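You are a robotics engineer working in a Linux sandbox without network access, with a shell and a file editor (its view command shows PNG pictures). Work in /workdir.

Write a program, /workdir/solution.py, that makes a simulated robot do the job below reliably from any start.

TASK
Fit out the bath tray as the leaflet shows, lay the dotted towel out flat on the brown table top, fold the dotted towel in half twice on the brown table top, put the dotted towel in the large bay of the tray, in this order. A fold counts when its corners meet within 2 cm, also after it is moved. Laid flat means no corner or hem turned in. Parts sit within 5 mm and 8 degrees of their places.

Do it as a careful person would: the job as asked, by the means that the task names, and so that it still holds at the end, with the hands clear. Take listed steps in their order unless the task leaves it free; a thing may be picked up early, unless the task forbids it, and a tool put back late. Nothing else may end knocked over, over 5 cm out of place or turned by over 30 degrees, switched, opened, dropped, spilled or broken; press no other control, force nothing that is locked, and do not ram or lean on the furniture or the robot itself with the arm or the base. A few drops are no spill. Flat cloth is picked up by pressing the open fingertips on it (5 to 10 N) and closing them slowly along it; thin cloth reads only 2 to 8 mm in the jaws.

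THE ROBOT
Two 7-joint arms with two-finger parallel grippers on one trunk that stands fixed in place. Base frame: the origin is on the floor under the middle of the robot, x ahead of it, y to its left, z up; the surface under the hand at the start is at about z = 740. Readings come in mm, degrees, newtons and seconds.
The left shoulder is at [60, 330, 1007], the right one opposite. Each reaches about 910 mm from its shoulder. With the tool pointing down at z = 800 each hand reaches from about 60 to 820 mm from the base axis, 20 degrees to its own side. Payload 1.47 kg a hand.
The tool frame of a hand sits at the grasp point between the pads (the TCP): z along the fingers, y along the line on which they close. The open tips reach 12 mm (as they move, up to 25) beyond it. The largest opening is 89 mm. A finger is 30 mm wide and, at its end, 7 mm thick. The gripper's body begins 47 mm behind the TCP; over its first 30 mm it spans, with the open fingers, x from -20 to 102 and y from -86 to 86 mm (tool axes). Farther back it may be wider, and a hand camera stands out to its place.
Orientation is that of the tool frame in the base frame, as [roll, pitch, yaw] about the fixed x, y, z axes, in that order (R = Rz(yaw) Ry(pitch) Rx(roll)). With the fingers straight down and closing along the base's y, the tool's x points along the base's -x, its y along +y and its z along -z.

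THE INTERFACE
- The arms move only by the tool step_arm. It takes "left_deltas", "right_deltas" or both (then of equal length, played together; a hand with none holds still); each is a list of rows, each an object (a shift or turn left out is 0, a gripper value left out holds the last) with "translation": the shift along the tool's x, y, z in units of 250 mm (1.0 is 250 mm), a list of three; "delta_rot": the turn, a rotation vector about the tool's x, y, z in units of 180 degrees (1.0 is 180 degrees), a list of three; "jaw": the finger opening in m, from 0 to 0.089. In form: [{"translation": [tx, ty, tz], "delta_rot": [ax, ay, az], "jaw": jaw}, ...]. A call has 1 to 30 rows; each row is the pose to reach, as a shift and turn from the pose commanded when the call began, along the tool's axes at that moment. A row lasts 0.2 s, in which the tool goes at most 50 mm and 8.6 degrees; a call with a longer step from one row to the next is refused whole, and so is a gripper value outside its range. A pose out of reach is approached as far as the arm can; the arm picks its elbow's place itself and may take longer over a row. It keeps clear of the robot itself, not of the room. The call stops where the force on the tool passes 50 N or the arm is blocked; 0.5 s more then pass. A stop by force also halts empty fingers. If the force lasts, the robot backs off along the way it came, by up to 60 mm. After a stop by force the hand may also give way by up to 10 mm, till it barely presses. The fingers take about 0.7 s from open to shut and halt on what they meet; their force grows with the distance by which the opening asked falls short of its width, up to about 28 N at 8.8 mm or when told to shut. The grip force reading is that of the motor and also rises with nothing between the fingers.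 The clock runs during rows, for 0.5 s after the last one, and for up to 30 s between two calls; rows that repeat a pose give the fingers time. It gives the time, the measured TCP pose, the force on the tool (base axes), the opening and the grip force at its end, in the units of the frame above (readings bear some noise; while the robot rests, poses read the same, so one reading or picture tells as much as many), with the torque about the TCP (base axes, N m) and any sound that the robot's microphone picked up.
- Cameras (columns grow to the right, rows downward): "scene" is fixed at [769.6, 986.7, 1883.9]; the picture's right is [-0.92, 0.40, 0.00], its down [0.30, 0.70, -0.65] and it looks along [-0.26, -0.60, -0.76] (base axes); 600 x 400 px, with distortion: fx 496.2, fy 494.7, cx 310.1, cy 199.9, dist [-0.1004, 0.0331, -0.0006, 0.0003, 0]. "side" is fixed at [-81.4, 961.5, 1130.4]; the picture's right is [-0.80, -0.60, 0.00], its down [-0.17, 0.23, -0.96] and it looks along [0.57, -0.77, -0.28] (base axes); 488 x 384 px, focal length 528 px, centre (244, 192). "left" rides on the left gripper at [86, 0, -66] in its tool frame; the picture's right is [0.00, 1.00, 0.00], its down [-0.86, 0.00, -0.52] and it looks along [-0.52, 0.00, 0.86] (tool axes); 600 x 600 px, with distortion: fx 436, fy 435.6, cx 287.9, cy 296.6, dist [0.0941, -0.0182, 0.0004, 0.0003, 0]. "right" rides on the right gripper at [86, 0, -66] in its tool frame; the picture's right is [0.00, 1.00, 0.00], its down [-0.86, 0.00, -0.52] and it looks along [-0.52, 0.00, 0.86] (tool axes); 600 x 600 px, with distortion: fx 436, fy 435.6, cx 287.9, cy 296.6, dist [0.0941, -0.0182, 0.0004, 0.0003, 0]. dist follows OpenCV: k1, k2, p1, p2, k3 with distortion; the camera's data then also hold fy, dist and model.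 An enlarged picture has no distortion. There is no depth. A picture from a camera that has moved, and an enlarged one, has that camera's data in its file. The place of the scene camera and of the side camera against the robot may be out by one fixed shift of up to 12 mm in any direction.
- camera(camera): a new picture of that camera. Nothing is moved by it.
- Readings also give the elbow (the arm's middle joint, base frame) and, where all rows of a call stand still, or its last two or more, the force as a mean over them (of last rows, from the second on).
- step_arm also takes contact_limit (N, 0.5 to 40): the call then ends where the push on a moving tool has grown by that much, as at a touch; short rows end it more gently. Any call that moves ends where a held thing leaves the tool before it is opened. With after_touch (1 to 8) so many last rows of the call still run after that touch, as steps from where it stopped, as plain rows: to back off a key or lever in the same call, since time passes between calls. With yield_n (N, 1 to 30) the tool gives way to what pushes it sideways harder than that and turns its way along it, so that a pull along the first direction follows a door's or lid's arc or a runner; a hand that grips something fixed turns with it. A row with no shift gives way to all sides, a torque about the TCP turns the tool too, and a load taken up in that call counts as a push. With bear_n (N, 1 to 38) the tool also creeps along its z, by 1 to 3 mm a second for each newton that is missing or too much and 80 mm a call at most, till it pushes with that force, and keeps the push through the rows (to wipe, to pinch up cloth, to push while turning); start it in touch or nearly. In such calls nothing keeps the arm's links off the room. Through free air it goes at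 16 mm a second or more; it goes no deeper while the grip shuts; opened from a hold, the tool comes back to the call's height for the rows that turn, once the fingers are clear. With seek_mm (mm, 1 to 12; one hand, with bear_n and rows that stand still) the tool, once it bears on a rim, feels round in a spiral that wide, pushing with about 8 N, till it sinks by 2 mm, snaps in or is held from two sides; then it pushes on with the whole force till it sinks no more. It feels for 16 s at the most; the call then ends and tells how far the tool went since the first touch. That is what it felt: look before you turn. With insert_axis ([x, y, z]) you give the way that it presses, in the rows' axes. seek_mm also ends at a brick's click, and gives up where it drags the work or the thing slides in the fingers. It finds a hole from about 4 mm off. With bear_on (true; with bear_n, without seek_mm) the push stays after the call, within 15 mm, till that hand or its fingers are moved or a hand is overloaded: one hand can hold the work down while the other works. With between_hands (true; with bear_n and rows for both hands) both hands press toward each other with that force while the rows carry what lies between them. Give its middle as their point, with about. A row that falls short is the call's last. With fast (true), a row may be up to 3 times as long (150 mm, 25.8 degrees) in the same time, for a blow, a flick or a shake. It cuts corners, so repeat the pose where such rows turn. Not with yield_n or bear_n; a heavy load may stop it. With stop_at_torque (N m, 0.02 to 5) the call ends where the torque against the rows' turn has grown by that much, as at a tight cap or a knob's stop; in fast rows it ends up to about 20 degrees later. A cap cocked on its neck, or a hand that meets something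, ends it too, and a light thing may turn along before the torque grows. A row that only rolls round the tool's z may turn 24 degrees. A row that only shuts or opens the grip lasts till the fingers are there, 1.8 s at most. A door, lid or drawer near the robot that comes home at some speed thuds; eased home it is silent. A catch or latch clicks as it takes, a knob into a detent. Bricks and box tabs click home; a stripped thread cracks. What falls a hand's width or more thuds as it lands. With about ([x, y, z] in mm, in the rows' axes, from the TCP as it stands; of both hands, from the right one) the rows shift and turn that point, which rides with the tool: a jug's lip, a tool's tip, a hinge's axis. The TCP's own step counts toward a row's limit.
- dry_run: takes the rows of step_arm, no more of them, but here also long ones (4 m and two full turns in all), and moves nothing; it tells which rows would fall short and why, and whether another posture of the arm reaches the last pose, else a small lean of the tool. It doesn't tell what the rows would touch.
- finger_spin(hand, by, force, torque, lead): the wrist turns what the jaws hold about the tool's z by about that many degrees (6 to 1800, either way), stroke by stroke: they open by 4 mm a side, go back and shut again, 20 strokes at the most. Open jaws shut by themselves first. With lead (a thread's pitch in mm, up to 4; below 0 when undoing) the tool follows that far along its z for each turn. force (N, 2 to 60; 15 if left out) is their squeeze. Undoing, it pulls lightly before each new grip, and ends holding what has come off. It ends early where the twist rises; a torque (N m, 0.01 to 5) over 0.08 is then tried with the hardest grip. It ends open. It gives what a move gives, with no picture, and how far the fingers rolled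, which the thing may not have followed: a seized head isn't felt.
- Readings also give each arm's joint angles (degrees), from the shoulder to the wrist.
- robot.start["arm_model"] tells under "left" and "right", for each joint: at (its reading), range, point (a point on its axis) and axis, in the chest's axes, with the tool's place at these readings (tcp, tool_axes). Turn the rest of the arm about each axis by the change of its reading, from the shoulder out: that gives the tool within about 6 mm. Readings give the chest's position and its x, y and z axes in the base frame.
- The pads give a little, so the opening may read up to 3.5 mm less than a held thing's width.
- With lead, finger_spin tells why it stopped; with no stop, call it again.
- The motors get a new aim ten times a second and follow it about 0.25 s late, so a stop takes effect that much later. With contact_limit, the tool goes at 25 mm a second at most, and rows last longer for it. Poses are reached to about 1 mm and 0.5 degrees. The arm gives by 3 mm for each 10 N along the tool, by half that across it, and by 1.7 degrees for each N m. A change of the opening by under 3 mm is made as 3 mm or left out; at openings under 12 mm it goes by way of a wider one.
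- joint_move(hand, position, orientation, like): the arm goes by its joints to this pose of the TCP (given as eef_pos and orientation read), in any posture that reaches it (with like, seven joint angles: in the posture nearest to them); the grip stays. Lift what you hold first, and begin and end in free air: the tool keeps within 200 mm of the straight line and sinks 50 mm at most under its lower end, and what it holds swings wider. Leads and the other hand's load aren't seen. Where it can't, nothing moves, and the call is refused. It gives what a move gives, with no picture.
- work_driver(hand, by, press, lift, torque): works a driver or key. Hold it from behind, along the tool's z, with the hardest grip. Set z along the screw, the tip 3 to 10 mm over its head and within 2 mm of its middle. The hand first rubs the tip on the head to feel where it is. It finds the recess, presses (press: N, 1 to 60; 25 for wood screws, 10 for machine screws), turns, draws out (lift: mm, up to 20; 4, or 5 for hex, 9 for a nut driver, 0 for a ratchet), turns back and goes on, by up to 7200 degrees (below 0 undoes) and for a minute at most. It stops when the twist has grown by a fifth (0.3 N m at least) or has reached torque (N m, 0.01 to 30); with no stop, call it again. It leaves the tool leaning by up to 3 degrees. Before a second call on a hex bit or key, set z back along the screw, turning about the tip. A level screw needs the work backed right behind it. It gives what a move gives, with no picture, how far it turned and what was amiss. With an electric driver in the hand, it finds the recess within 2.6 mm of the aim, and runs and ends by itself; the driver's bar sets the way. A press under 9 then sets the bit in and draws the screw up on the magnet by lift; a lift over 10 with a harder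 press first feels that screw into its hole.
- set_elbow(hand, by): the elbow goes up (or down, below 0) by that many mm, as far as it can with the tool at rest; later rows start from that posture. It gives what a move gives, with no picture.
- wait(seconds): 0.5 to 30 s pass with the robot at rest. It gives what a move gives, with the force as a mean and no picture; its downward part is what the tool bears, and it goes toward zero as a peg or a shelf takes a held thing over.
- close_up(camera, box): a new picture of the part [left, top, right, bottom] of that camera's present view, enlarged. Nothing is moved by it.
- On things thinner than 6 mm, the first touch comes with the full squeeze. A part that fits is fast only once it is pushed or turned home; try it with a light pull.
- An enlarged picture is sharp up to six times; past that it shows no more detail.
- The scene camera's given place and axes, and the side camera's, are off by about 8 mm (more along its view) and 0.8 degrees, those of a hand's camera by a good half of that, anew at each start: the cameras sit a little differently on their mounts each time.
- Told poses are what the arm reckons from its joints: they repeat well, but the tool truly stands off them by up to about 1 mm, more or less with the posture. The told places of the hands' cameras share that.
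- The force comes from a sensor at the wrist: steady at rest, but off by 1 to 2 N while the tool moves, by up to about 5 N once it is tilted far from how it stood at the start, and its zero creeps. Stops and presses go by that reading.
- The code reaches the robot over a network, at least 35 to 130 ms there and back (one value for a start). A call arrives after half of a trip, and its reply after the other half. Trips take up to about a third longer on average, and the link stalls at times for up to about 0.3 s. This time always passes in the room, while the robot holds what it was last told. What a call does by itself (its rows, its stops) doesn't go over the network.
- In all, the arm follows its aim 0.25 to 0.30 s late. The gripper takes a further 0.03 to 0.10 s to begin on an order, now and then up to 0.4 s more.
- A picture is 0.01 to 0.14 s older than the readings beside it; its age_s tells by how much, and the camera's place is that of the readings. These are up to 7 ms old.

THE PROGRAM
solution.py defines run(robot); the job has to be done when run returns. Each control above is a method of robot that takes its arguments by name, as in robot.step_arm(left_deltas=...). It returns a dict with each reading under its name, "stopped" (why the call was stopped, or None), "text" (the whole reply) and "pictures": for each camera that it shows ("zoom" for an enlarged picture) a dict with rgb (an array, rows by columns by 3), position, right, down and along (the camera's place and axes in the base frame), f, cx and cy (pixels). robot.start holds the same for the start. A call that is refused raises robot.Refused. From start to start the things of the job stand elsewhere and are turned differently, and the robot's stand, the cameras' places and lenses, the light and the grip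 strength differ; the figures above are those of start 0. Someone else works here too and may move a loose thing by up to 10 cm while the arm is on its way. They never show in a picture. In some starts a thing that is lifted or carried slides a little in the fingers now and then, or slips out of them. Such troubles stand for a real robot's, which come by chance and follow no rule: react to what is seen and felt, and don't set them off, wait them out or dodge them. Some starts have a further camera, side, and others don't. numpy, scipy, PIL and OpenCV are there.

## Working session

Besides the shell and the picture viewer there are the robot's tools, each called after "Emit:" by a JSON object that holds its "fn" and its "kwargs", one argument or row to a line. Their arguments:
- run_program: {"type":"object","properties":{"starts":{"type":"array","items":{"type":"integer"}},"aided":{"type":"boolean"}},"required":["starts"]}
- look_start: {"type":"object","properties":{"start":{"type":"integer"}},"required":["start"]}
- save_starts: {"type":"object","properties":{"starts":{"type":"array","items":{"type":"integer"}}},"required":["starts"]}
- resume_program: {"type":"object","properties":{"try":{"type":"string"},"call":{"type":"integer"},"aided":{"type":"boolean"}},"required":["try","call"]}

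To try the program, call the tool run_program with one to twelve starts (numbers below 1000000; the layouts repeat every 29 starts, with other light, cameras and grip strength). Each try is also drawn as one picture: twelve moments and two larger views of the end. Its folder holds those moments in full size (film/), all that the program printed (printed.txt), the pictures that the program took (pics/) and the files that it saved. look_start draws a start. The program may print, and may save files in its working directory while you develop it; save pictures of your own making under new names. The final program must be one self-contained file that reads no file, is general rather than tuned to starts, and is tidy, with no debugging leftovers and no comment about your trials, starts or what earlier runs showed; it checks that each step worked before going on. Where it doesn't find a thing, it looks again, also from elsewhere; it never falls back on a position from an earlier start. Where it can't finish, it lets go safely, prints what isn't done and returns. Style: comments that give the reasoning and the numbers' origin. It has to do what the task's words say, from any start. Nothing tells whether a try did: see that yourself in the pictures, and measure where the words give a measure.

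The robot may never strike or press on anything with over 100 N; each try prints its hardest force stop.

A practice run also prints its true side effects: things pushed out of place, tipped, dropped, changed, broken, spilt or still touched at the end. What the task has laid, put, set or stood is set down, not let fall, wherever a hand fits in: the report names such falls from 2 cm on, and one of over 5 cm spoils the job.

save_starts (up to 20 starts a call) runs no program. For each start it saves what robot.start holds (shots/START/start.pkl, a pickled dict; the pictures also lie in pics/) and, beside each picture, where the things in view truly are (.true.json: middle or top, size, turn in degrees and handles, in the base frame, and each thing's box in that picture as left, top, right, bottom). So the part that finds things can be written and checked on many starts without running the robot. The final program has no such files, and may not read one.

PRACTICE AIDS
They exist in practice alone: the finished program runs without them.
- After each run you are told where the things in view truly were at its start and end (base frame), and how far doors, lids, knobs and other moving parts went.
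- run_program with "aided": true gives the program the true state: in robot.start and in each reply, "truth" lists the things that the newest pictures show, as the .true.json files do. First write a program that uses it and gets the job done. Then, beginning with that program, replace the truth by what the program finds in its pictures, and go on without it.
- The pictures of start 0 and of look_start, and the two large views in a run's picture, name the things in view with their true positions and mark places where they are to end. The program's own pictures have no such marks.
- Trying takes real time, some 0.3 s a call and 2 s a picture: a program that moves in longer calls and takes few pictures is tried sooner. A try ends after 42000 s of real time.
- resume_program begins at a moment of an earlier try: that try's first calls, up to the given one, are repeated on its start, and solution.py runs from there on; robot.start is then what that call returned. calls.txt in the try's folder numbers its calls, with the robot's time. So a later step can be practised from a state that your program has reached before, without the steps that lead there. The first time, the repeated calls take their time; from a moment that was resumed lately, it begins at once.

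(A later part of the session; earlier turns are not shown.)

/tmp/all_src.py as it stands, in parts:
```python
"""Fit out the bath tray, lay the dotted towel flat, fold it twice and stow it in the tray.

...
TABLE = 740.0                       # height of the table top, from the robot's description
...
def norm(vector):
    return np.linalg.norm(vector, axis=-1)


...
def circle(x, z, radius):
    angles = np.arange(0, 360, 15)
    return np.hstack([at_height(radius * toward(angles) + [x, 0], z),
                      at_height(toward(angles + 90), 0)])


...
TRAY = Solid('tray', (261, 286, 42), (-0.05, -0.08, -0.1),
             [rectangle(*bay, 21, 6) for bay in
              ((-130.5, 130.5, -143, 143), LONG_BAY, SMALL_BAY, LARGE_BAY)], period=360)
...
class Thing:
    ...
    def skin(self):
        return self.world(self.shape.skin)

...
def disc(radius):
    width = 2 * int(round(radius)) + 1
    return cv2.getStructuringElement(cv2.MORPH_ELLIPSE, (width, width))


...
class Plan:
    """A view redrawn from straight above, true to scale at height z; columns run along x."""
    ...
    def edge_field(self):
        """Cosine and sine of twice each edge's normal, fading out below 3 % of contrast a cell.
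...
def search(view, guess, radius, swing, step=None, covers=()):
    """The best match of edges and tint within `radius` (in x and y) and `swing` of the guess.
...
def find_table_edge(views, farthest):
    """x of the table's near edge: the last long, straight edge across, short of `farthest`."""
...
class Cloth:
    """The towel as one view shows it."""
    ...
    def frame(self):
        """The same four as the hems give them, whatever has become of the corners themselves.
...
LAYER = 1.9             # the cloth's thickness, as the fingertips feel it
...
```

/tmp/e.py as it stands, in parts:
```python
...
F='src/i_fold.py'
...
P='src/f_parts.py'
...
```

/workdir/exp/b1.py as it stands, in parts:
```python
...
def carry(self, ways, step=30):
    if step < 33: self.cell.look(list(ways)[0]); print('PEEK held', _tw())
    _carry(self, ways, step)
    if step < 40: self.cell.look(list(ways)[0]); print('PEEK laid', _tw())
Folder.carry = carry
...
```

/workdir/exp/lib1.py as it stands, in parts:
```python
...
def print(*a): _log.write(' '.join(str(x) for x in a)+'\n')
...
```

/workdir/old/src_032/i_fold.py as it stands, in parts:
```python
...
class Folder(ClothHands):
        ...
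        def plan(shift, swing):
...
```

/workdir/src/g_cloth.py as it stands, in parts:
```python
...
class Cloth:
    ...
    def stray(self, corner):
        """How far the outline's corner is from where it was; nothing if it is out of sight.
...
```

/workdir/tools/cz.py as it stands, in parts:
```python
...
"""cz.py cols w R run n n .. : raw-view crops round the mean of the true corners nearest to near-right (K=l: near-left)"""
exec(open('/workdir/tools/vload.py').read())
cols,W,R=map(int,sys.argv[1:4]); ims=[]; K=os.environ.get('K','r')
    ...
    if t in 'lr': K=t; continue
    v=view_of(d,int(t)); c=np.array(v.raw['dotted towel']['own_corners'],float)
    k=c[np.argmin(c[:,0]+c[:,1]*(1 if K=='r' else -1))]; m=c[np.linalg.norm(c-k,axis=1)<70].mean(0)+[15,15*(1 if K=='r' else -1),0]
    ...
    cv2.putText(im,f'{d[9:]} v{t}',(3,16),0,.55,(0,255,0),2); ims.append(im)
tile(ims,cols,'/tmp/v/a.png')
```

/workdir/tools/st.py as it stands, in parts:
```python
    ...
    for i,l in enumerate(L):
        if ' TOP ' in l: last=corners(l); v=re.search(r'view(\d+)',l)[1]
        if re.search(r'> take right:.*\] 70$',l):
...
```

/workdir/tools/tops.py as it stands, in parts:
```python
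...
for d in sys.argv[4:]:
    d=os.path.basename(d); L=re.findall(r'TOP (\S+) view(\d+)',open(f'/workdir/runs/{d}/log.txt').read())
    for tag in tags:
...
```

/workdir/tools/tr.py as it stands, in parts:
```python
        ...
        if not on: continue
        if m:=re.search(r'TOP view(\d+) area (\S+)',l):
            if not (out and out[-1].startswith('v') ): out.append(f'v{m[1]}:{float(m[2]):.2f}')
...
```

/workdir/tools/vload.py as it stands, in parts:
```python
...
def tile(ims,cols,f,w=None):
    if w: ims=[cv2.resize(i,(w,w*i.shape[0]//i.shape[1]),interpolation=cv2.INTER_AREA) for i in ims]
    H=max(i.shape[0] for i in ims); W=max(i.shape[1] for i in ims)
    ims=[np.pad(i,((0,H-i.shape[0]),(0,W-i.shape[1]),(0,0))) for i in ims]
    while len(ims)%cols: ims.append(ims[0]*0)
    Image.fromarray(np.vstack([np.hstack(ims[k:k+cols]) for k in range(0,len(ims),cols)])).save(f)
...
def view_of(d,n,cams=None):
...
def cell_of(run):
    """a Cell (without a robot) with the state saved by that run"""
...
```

```bash
cd /workdir && cat src/c_vision.py | head -150
```

```text
# ---------------------------------------------------------------------------------------------
# Pictures
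# ---------------------------------------------------------------------------------------------

LENS = np.array([86.0, 0.0, -66.0])     # the hand camera's place in the tool's axes


def tones(rgb):
    """log(red / green), log(blue / green) and log(green); the 8 tames the grain in the dark."""
    red, green, blue = np.moveaxis(np.log(np.maximum(rgb, 0) + 8), -1, 0)
    return np.stack([red - green, blue - green, green], -1)


def blur(image, sigma):
    return cv2.GaussianBlur(image.astype(np.float32), (0, 0), sigma)


def disc(radius):
    width = 2 * int(round(radius)) + 1
    return cv2.getStructuringElement(cv2.MORPH_ELLIPSE, (width, width))


def fill_hull(mask, pixels, value):
    hull = cv2.convexHull(np.clip(np.round(pixels), -5000, 5000).astype(np.int32))
    cv2.fillConvexPoly(mask, hull, value)


def sample(image, pixels):
    """The image's values at these (column, row) places, which must have three dimensions."""
    pixels = pixels.astype(np.float32)
    return cv2.remap(image, pixels[..., 0], pixels[..., 1], cv2.INTER_LINEAR)


class Camera:
    """What is learnt about one hand's camera as the job goes on."""

    def __init__(self):
        self.mount = np.zeros(6)    # shift and turn from its told place, in its own axes
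        self.table_tones = None


class View:
    """One hand-camera picture, with the hand's own fingers masked out."""

    def __init__(self, picture, camera, place, axes, opening):
        self.picture, self.camera = picture, camera
        self.rgb = picture['rgb'].astype(np.float32)
        self.told_axes = np.array([picture['right'], picture['down'], picture['along']]).T
        self.open_sight = np.zeros(self.rgb.shape[:2], np.uint8)
        self.open_sight[3:-25, 3:-3] = 255      # the palm may show in the lowest rows
        tip = tip_length(opening)
        finger = np.vstack([grid((-18, 18), (-2, 11), [tip + 3]),
                            grid((-20, 20), (-2, 42), [tip - 62])]) + [0, opening / 2, 0]
        for side in (-1, 1):
            fill_hull(self.open_sight, self.project(place + finger * [1, side, 1] @ axes.T), 0)

    @property
    def eye(self):
        return self.picture['position'] + self.told_axes @ self.camera.mount[:3]

    def project(self, points):
        """Array indices (column, row) of points, by OpenCV's lens model."""
        lens = self.picture
        seen = (points - self.eye) @ (self.told_axes @ turn(self.camera.mount[3:]))
        x, y = np.moveaxis(seen[..., :2] / np.maximum(seen[..., 2:], 1), -1, 0)
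        k1, k2, p1, p2 = lens.get('dist', [0] * 5)[:4]
        r2 = np.minimum(x * x + y * y, 2)   # farther out the polynomial would fold back
        gain = 1 + k1 * r2 + k2 * r2 * r2 + 2 * (p1 * y + p2 * x)
        return np.stack([lens['f'] * (x * gain + p2 * r2) + lens['cx'],
                         lens.get('fy', lens['f']) * (y * gain + p1 * r2) + lens['cy']], -1) - 0.5

    def sight(self, covers=()):
        """The part of the picture that neither the fingers nor these point clouds hide."""
        mask = self.open_sight.copy()
        for points in covers:
            fill_hull(mask, self.project(points), 0)
        return cv2.erode(mask, disc(3))

    def pixel_size(self, point):
        return norm(point - self.eye) / self.picture['f']


class Plan:
    """A view redrawn from straight above, true to scale at height z; columns run along x."""

    def __init__(self, view, low, high, z, step, covers=()):
        self.view, self.low, self.z, self.step = view, np.array(low[:2], float), z, step
        x, y = np.meshgrid(np.arange(low[0], high[0], step), np.arange(low[1], high[1], step))
        self.xy = np.stack([x, y], -1)
        pixels = view.project(at_height(self.xy, z))
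        coarser = step / view.pixel_size(at_height(view.eye, z))
        self.rgb = sample(blur(view.rgb, 0.35 * coarser) if coarser > 1.5 else view.rgb, pixels)
        self.seen = sample(view.sight(covers), pixels) == 255
        self.tones = tones(self.rgb) - view.camera.table_tones

    def likeness(self, tint):
        """From 0 to 1; the purer a tint, the more it varies with shade and gloss."""
        spread = 0.05 + 0.3 * norm(tint[:2])
        hue = np.exp(-0.5 * (norm(self.tones[..., :2] - tint[:2]) / spread) ** 2)
        return hue * np.clip((self.tones[..., 2] - tint[2]) / 0.2, 0, 1) * self.seen

    def edge_field(self):
        """Cosine and sine of twice each edge's normal, fading out below 3 % of contrast a cell.

        Faint edges count nearly as much as stark ones: the stand is as brown as the table.
        """
        logs = blur(np.log(self.rgb + 8), 0.7)
        dy, dx = np.gradient(logs, axis=(0, 1))
        xx, yy, xy = (dx * dx).mean(-1), (dy * dy).mean(-1), (dx * dy).mean(-1)
        weight = self.seen / (xx + yy + 0.03 ** 2)
        return blur(np.stack([(xx - yy) * weight, 2 * xy * weight], -1), 0.7)

    def cast(self, points):
        """Where points at other heights appear on this plan, as (column, row)."""
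        eye = self.view.eye
        shadows = eye + (points - eye) * ((self.z - eye[2]) / (points[..., 2:] - eye[2]))
        return (shadows[..., :2] - self.low) / self.step


# ---------------------------------------------------------------------------------------------
# Finding and measuring rigid things
# ---------------------------------------------------------------------------------------------

def visible_edges(view, thing, face_only=False):
    """The edge samples in sight; if asked, only those near the height at which most of them lie."""
    edges = thing.shape.edges_from(thing.local(view.eye))
    heights = thing.world(edges[:, :3])[:, 2]
    if face_only:
        alike = abs(heights - heights[:, None]) < 6
        return edges[alike[(abs(heights - heights[:, None]) < 2).sum(1).argmax()]]
    return edges[heights > thing.skin[:, 2].min() + thing.sunk - 0.1]


def search(view, guess, radius, swing, step=None, covers=()):
    """The best match of edges and tint within `radius` (in x and y) and `swing` of the guess.

    Only a level face keeps its look over a long way, so a wide search uses nothing else.
    """
    wide = np.max(radius) > 60
    shape = guess.shape
    step = step or max(view.pixel_size(guess.centre), 0.7)
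    span = norm(guess.skin[:, :2] - guess.centre[:2]).max()
    face = guess.world(visible_edges(view, guess, True)[:, :3])
    z = np.median(face[:, 2]) if wide else guess.centre[2]
    slant = norm((guess.centre - view.eye)[:2]) / (view.eye[2] - guess.skin[:, 2].max())
    smear = 0 if wide else min(abs(slant) + 0.3, 2) * np.ptp(guess.skin[:, 2]) * 0.6
    half = int((span + 8 + smear) / step)
    margin = np.add(radius, (half + 0.5) * step)
```

```bash
cd /workdir && cat > /tmp/t_stray.py <<'EOF'
exec(open('/workdir/tools/vload.py').read())
import re
ims=[]
for st in (207,183,204,198,200,224,220,190):
    d=f'036_start{st}'; L=open(f'runs/{d}/log.txt').read().split('\n'); top=None; kind=None
    for i,l in enumerate(L):
        if m:=re.search(r'TOP view(\d+)',l): top=int(m[1])
        if re.search(r'> fold ',l): kind=1 if '1] 46' in l else 2; ref=top
        if re.search(r'> (spread|stow|unfold)',l): kind=None
        if kind and 'PEEK laid' in l:
            n=int(re.search(r'view(\d+)',L[i-1])[1]); v=view_of(d,n); v0=view_of(d,ref)
            c0=np.array(v0.raw['dotted towel']['own_corners']); c1=np.array(v.raw['dotted towel']['own_corners'])
            cl0=Cloth(v0,c0.mean(0),330,TABLE+kind*LAYER+1); F=cl0.frame()[0]
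            cl=Cloth(v,F.place,110,TABLE+2)
            s=cl.stray(F)
            ks=np.argsort(norm(c0[:,:2]-F.place))[:kind]
            print(st,kind,n,'frame-true',(F.place-c0[ks,:2]).round().tolist(),'stray',s.round(1),'true move',(c1[ks,:2]-c0[ks,:2]).round().tolist(),'resid',(F.place+s-c1[ks,:2]).round().tolist())
            im=np.ascontiguousarray(cl.plan.rgb.astype(np.uint8)); P=lambda p: tuple(int(x) for x in (p-cl.plan.low)/.6)
            for p in cl.outline[~cl.cut]: cv2.circle(im,P(p),0,(0,255,0))
            cv2.circle(im,P(F.place),4,(0,0,255),1); cv2.circle(im,P(F.place+s),3,(255,0,0),-1)
            im=np.ascontiguousarray(np.rot90(im[::-1],1)); cv2.putText(im,f'{st} f{kind} v{n}',(3,16),0,.6,(255,255,0),2); ims.append(im); kind=None
tile(ims[:24],6,'/tmp/v/a.png',280)
EOF
mkdir -p /tmp/v; python3 /tmp/t_stray.py
```

```text
207 1 57 frame-true [[1.0, -2.0]] stray [-6.8 -0.8] true move [[-8.0, 2.0]] resid [[2.0, -5.0]]
207 2 65 frame-true [[1.0, -13.0], [-17.0, -10.0]] stray [ 1.  23.7] true move [[1.0, 11.0], [0.0, 12.0]] resid [[1.0, 0.0], [-16.0, 2.0]]
183 1 59 frame-true [[5.0, 1.0]] stray [-3.5  3.4] true move [[-2.0, 5.0]] resid [[3.0, -0.0]]
183 2 67 frame-true [[-6.0, -1.0], [5.0, -9.0]] stray [-3.6 23.3] true move [[-3.0, 15.0], [-3.0, 14.0]] resid [[-7.0, 7.0], [4.0, 0.0]]
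204 1 83 frame-true [[-0.0, -1.0]] stray [4.9 9.9] true move [[6.0, 3.0]] resid [[-1.0, 6.0]]
204 2 91 frame-true [[1.0, -5.0], [-9.0, -4.0]] stray [-4.4 15.4] true move [[-4.0, 9.0], [-4.0, 9.0]] resid [[1.0, 1.0], [-9.0, 2.0]]
198 1 81 frame-true [[2.0, -1.0]] stray [-11.   -5.6] true move [[-11.0, -5.0]] resid [[2.0, -2.0]]
198 2 87 frame-true [[3.0, 1.0], [-8.0, -6.0]] stray [-5.   6.3] true move [[-2.0, 7.0], [-2.0, 8.0]] resid [[0.0, 1.0], [-11.0, -7.0]]
200 1 80 frame-true [[2.0, -1.0]] stray [-5.7  1.6] true move [[-4.0, 0.0]] resid [[0.0, 1.0]]
200 2 88 frame-true [[3.0, -3.0], [-12.0, -0.0]] stray [0.7 6.4] true move [[2.0, 2.0], [3.0, 2.0]] resid [[1.0, 1.0], [-15.0, 4.0]]
224 1 83 frame-true [[-7.0, -13.0]] stray [ 8.1 26.8] true move [[19.0, 4.0]] resid [[-18.0, 10.0]]
224 2 89 frame-true [[-0.0, -6.0], [-4.0, -6.0]] stray [ 2.4 10.9] true move [[3.0, 10.0], [3.0, 9.0]] resid [[-1.0, -5.0], [-5.0, -4.0]]
224 1 124 frame-true [[-2.0, -1.0]] stray [-20.2  -0.6] true move [[-22.0, 1.0]] resid [[0.0, -3.0]]
224 2 132 frame-true [[2.0, -3.0], [-31.0, -2.0]] stray [-1.8 13.3] true move [[2.0, 8.0], [6.0, 10.0]] resid [[-2.0, 2.0], [-39.0, 1.0]]
220 1 64 frame-true [[3.0, 3.0]] stray [6.2 5.8] true move [[9.0, 5.0]] resid [[0.0, 4.0]]
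220 2 73 frame-true [[4.0, 0.0], [-7.0, -3.0]] stray [-4.2  4. ] true move [[1.0, 0.0], [1.0, 0.0]] resid [[-1.0, 5.0], [-12.0, 2.0]]
220 1 158 frame-true [[2.0, -0.0]] stray [2.1 0.4] true move [[3.0, 2.0]] resid [[1.0, -2.0]]
220 2 166 frame-true [[4.0, 2.0], [-11.0, -0.0]] stray [-0.6 -2.5] true move [[4.0, -6.0], [2.0, -6.0]] resid [[-1.0, 5.0], [-14.0, 3.0]]
190 1 82 frame-true [[3.0, 3.0]] stray [ 1.4 -2. ] true move [[4.0, 1.0]] resid [[0.0, -0.0]]
190 2 89 frame-true [[2.0, -3.0], [-6.0, -2.0]] stray [-0.9  8.8] true move [[0.0, 6.0], [0.0, 4.0]] resid [[1.0, 0.0], [-7.0, 3.0]]
```

View /tmp/v/a.png

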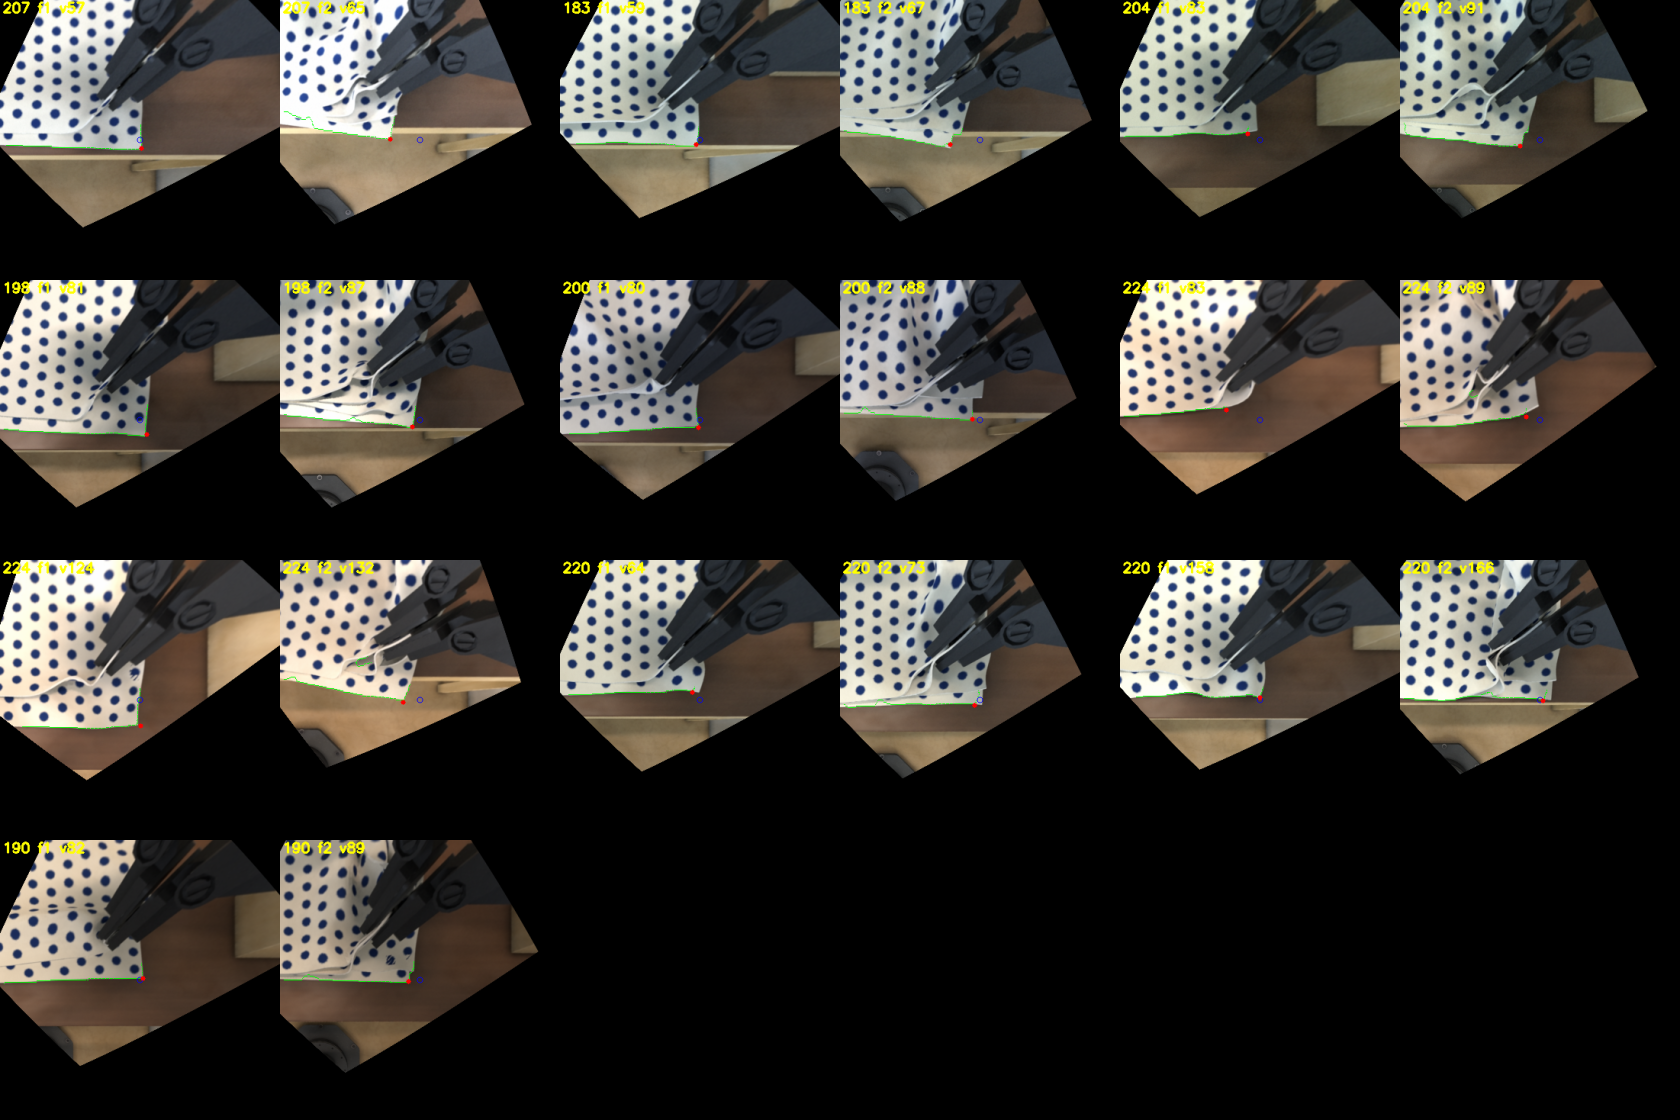

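```bash
cd /workdir
cat > /tmp/t_edge.py <<'EOF'
exec(open('/workdir/tools/vload.py').read())
import re
LAY={0:295,1:345,15:345,18:345,2:195,3:345,20:345,25:345,4:395,7:395,19:395,23:395,5:345,6:345,8:395,9:395,12:395,24:395,28:395,10:245,11:395,17:395,13:395,21:395,22:395,14:295,26:295,16:245,27:295}
out={}
for d in sorted(glob.glob('runs/03[56]_start*')):
    d=d[5:]; st=int(d.split('start')[1]); c=cell_of(d); E=LAY[st%29]
    raw=[view_of(d,n) for n in range(6)]; cal=[view_of(d,n,c.cameras) for n in range(6)]
    nearest=c.things[TRAY].skin[:,0].min()
    row=[]
    for views in (raw,cal):
        votes, seen = 0, 0
        for view in views:
            plan = Plan(view, (120, -480), (nearest-20, 480), TABLE, 2)
            votes = votes + cv2.dilate(plan.edge_field()[..., 0], disc(1)).sum(0)
            seen = seen + plan.seen.sum(0)
        votes = votes / np.maximum(seen, 100); x=plan.xy[0,:,0]
        near=abs(x-E)<12
        row.append((find_table_edge(views,nearest-20) or 0)-E); row.append(votes[near].max().round(2)); row.append(x[near][votes[near].argmax()]-E); row.append(votes[x>E+12].max(initial=0).round(2)); row.append(votes[x<E-12].max().round(2)); row.append('|')
    print(d,E,round(nearest-E),c.table_edge-E,*row)
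EOF
python3 /tmp/t_edge.py
```

```text
035_start145 295 48 1.0 1.0 0.87 -3.0 0.12 0.87 | -1.0 0.9 -5.0 0.12 0.87 |
035_start147 195 49 -3.0 -3.0 0.44 -5.0 0.38 0.65 | -1.0 0.92 -5.0 0.38 0.88 |
035_start148 345 51 1.0 1.0 0.67 1.0 0.09 0.87 | -1.0 0.74 -5.0 0.08 0.89 |
035_start149 395 50 -1.0 -1.0 0.75 -3.0 0.16 0.88 | -1.0 0.78 -5.0 0.17 0.89 |
035_start151 345 49 -3.0 -3.0 0.7 -7.0 0.11 0.53 | -1.0 0.84 -7.0 0.11 0.88 |
035_start153 395 50 -1.0 -1.0 0.74 -5.0 0.12 0.72 | -1.0 0.8 -3.0 0.11 0.88 |
035_start154 395 48 3.0 3.0 0.81 -3.0 0.1 0.81 | -1.0 0.86 -5.0 0.11 0.88 |
035_start155 245 48 5.0 5.0 0.91 -1.0 0.09 0.89 | -1.0 0.92 -5.0 0.27 0.91 |
035_start158 395 50 5.0 5.0 0.68 -1.0 0.16 0.52 | -1.0 0.87 -5.0 0.18 0.88 |
035_start161 245 48 -3.0 -3.0 0.71 -9.0 0.4 0.74 | -1.0 0.91 -5.0 0.38 0.87 |
035_start167 395 50 -5.0 -5.0 0.83 -7.0 0.12 0.87 | -1.0 0.84 -5.0 0.12 0.87 |
035_start171 295 49 -1.0 -1.0 0.86 -3.0 0.11 0.82 | -1.0 0.91 -5.0 0.1 0.9 |
036_start174 295 49 -3.0 -3.0 0.83 -7.0 0.16 0.91 | -1.0 0.83 -5.0 0.12 0.89 |
036_start176 195 49 -1.0 -1.0 0.92 -7.0 0.4 0.91 | -1.0 0.93 -3.0 0.4 0.91 |
036_start177 345 49 -143.0 -143.0 0.54 -9.0 0.18 0.85 | -1.0 0.76 -7.0 0.05 0.89 |
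036_start183 395 50 -5.0 -5.0 0.63 -11.0 0.12 0.59 | -1.0 0.86 -5.0 0.1 0.89 |
036_start184 245 49 1.0 1.0 0.64 -7.0 0.29 0.71 | -1.0 0.86 -3.0 0.15 0.9 |
036_start190 245 49 1.0 1.0 0.78 -5.0 0.39 0.8 | -1.0 0.9 -5.0 0.36 0.88 |
036_start198 395 49 1.0 1.0 0.82 -1.0 0.13 0.86 | -1.0 0.83 -3.0 0.14 0.88 |
036_start200 295 50 -1.0 -1.0 0.88 -5.0 0.11 0.83 | 1.0 0.91 -3.0 0.11 0.88 |
036_start204 345 49 -1.0 -1.0 0.85 -5.0 0.12 0.86 | -1.0 0.87 -5.0 0.12 0.87 |
036_start207 395 49 -5.0 -5.0 0.62 -7.0 0.13 0.57 | -1.0 0.82 -5.0 0.14 0.85 |
036_start220 395 49 -1.0 -1.0 0.81 -5.0 0.1 0.87 | -1.0 0.81 -5.0 0.1 0.88 |
036_start224 395 50 -1.0 -1.0 0.52 -7.0 0.09 0.74 | 1.0 0.88 -3.0 0.1 0.86 |
```

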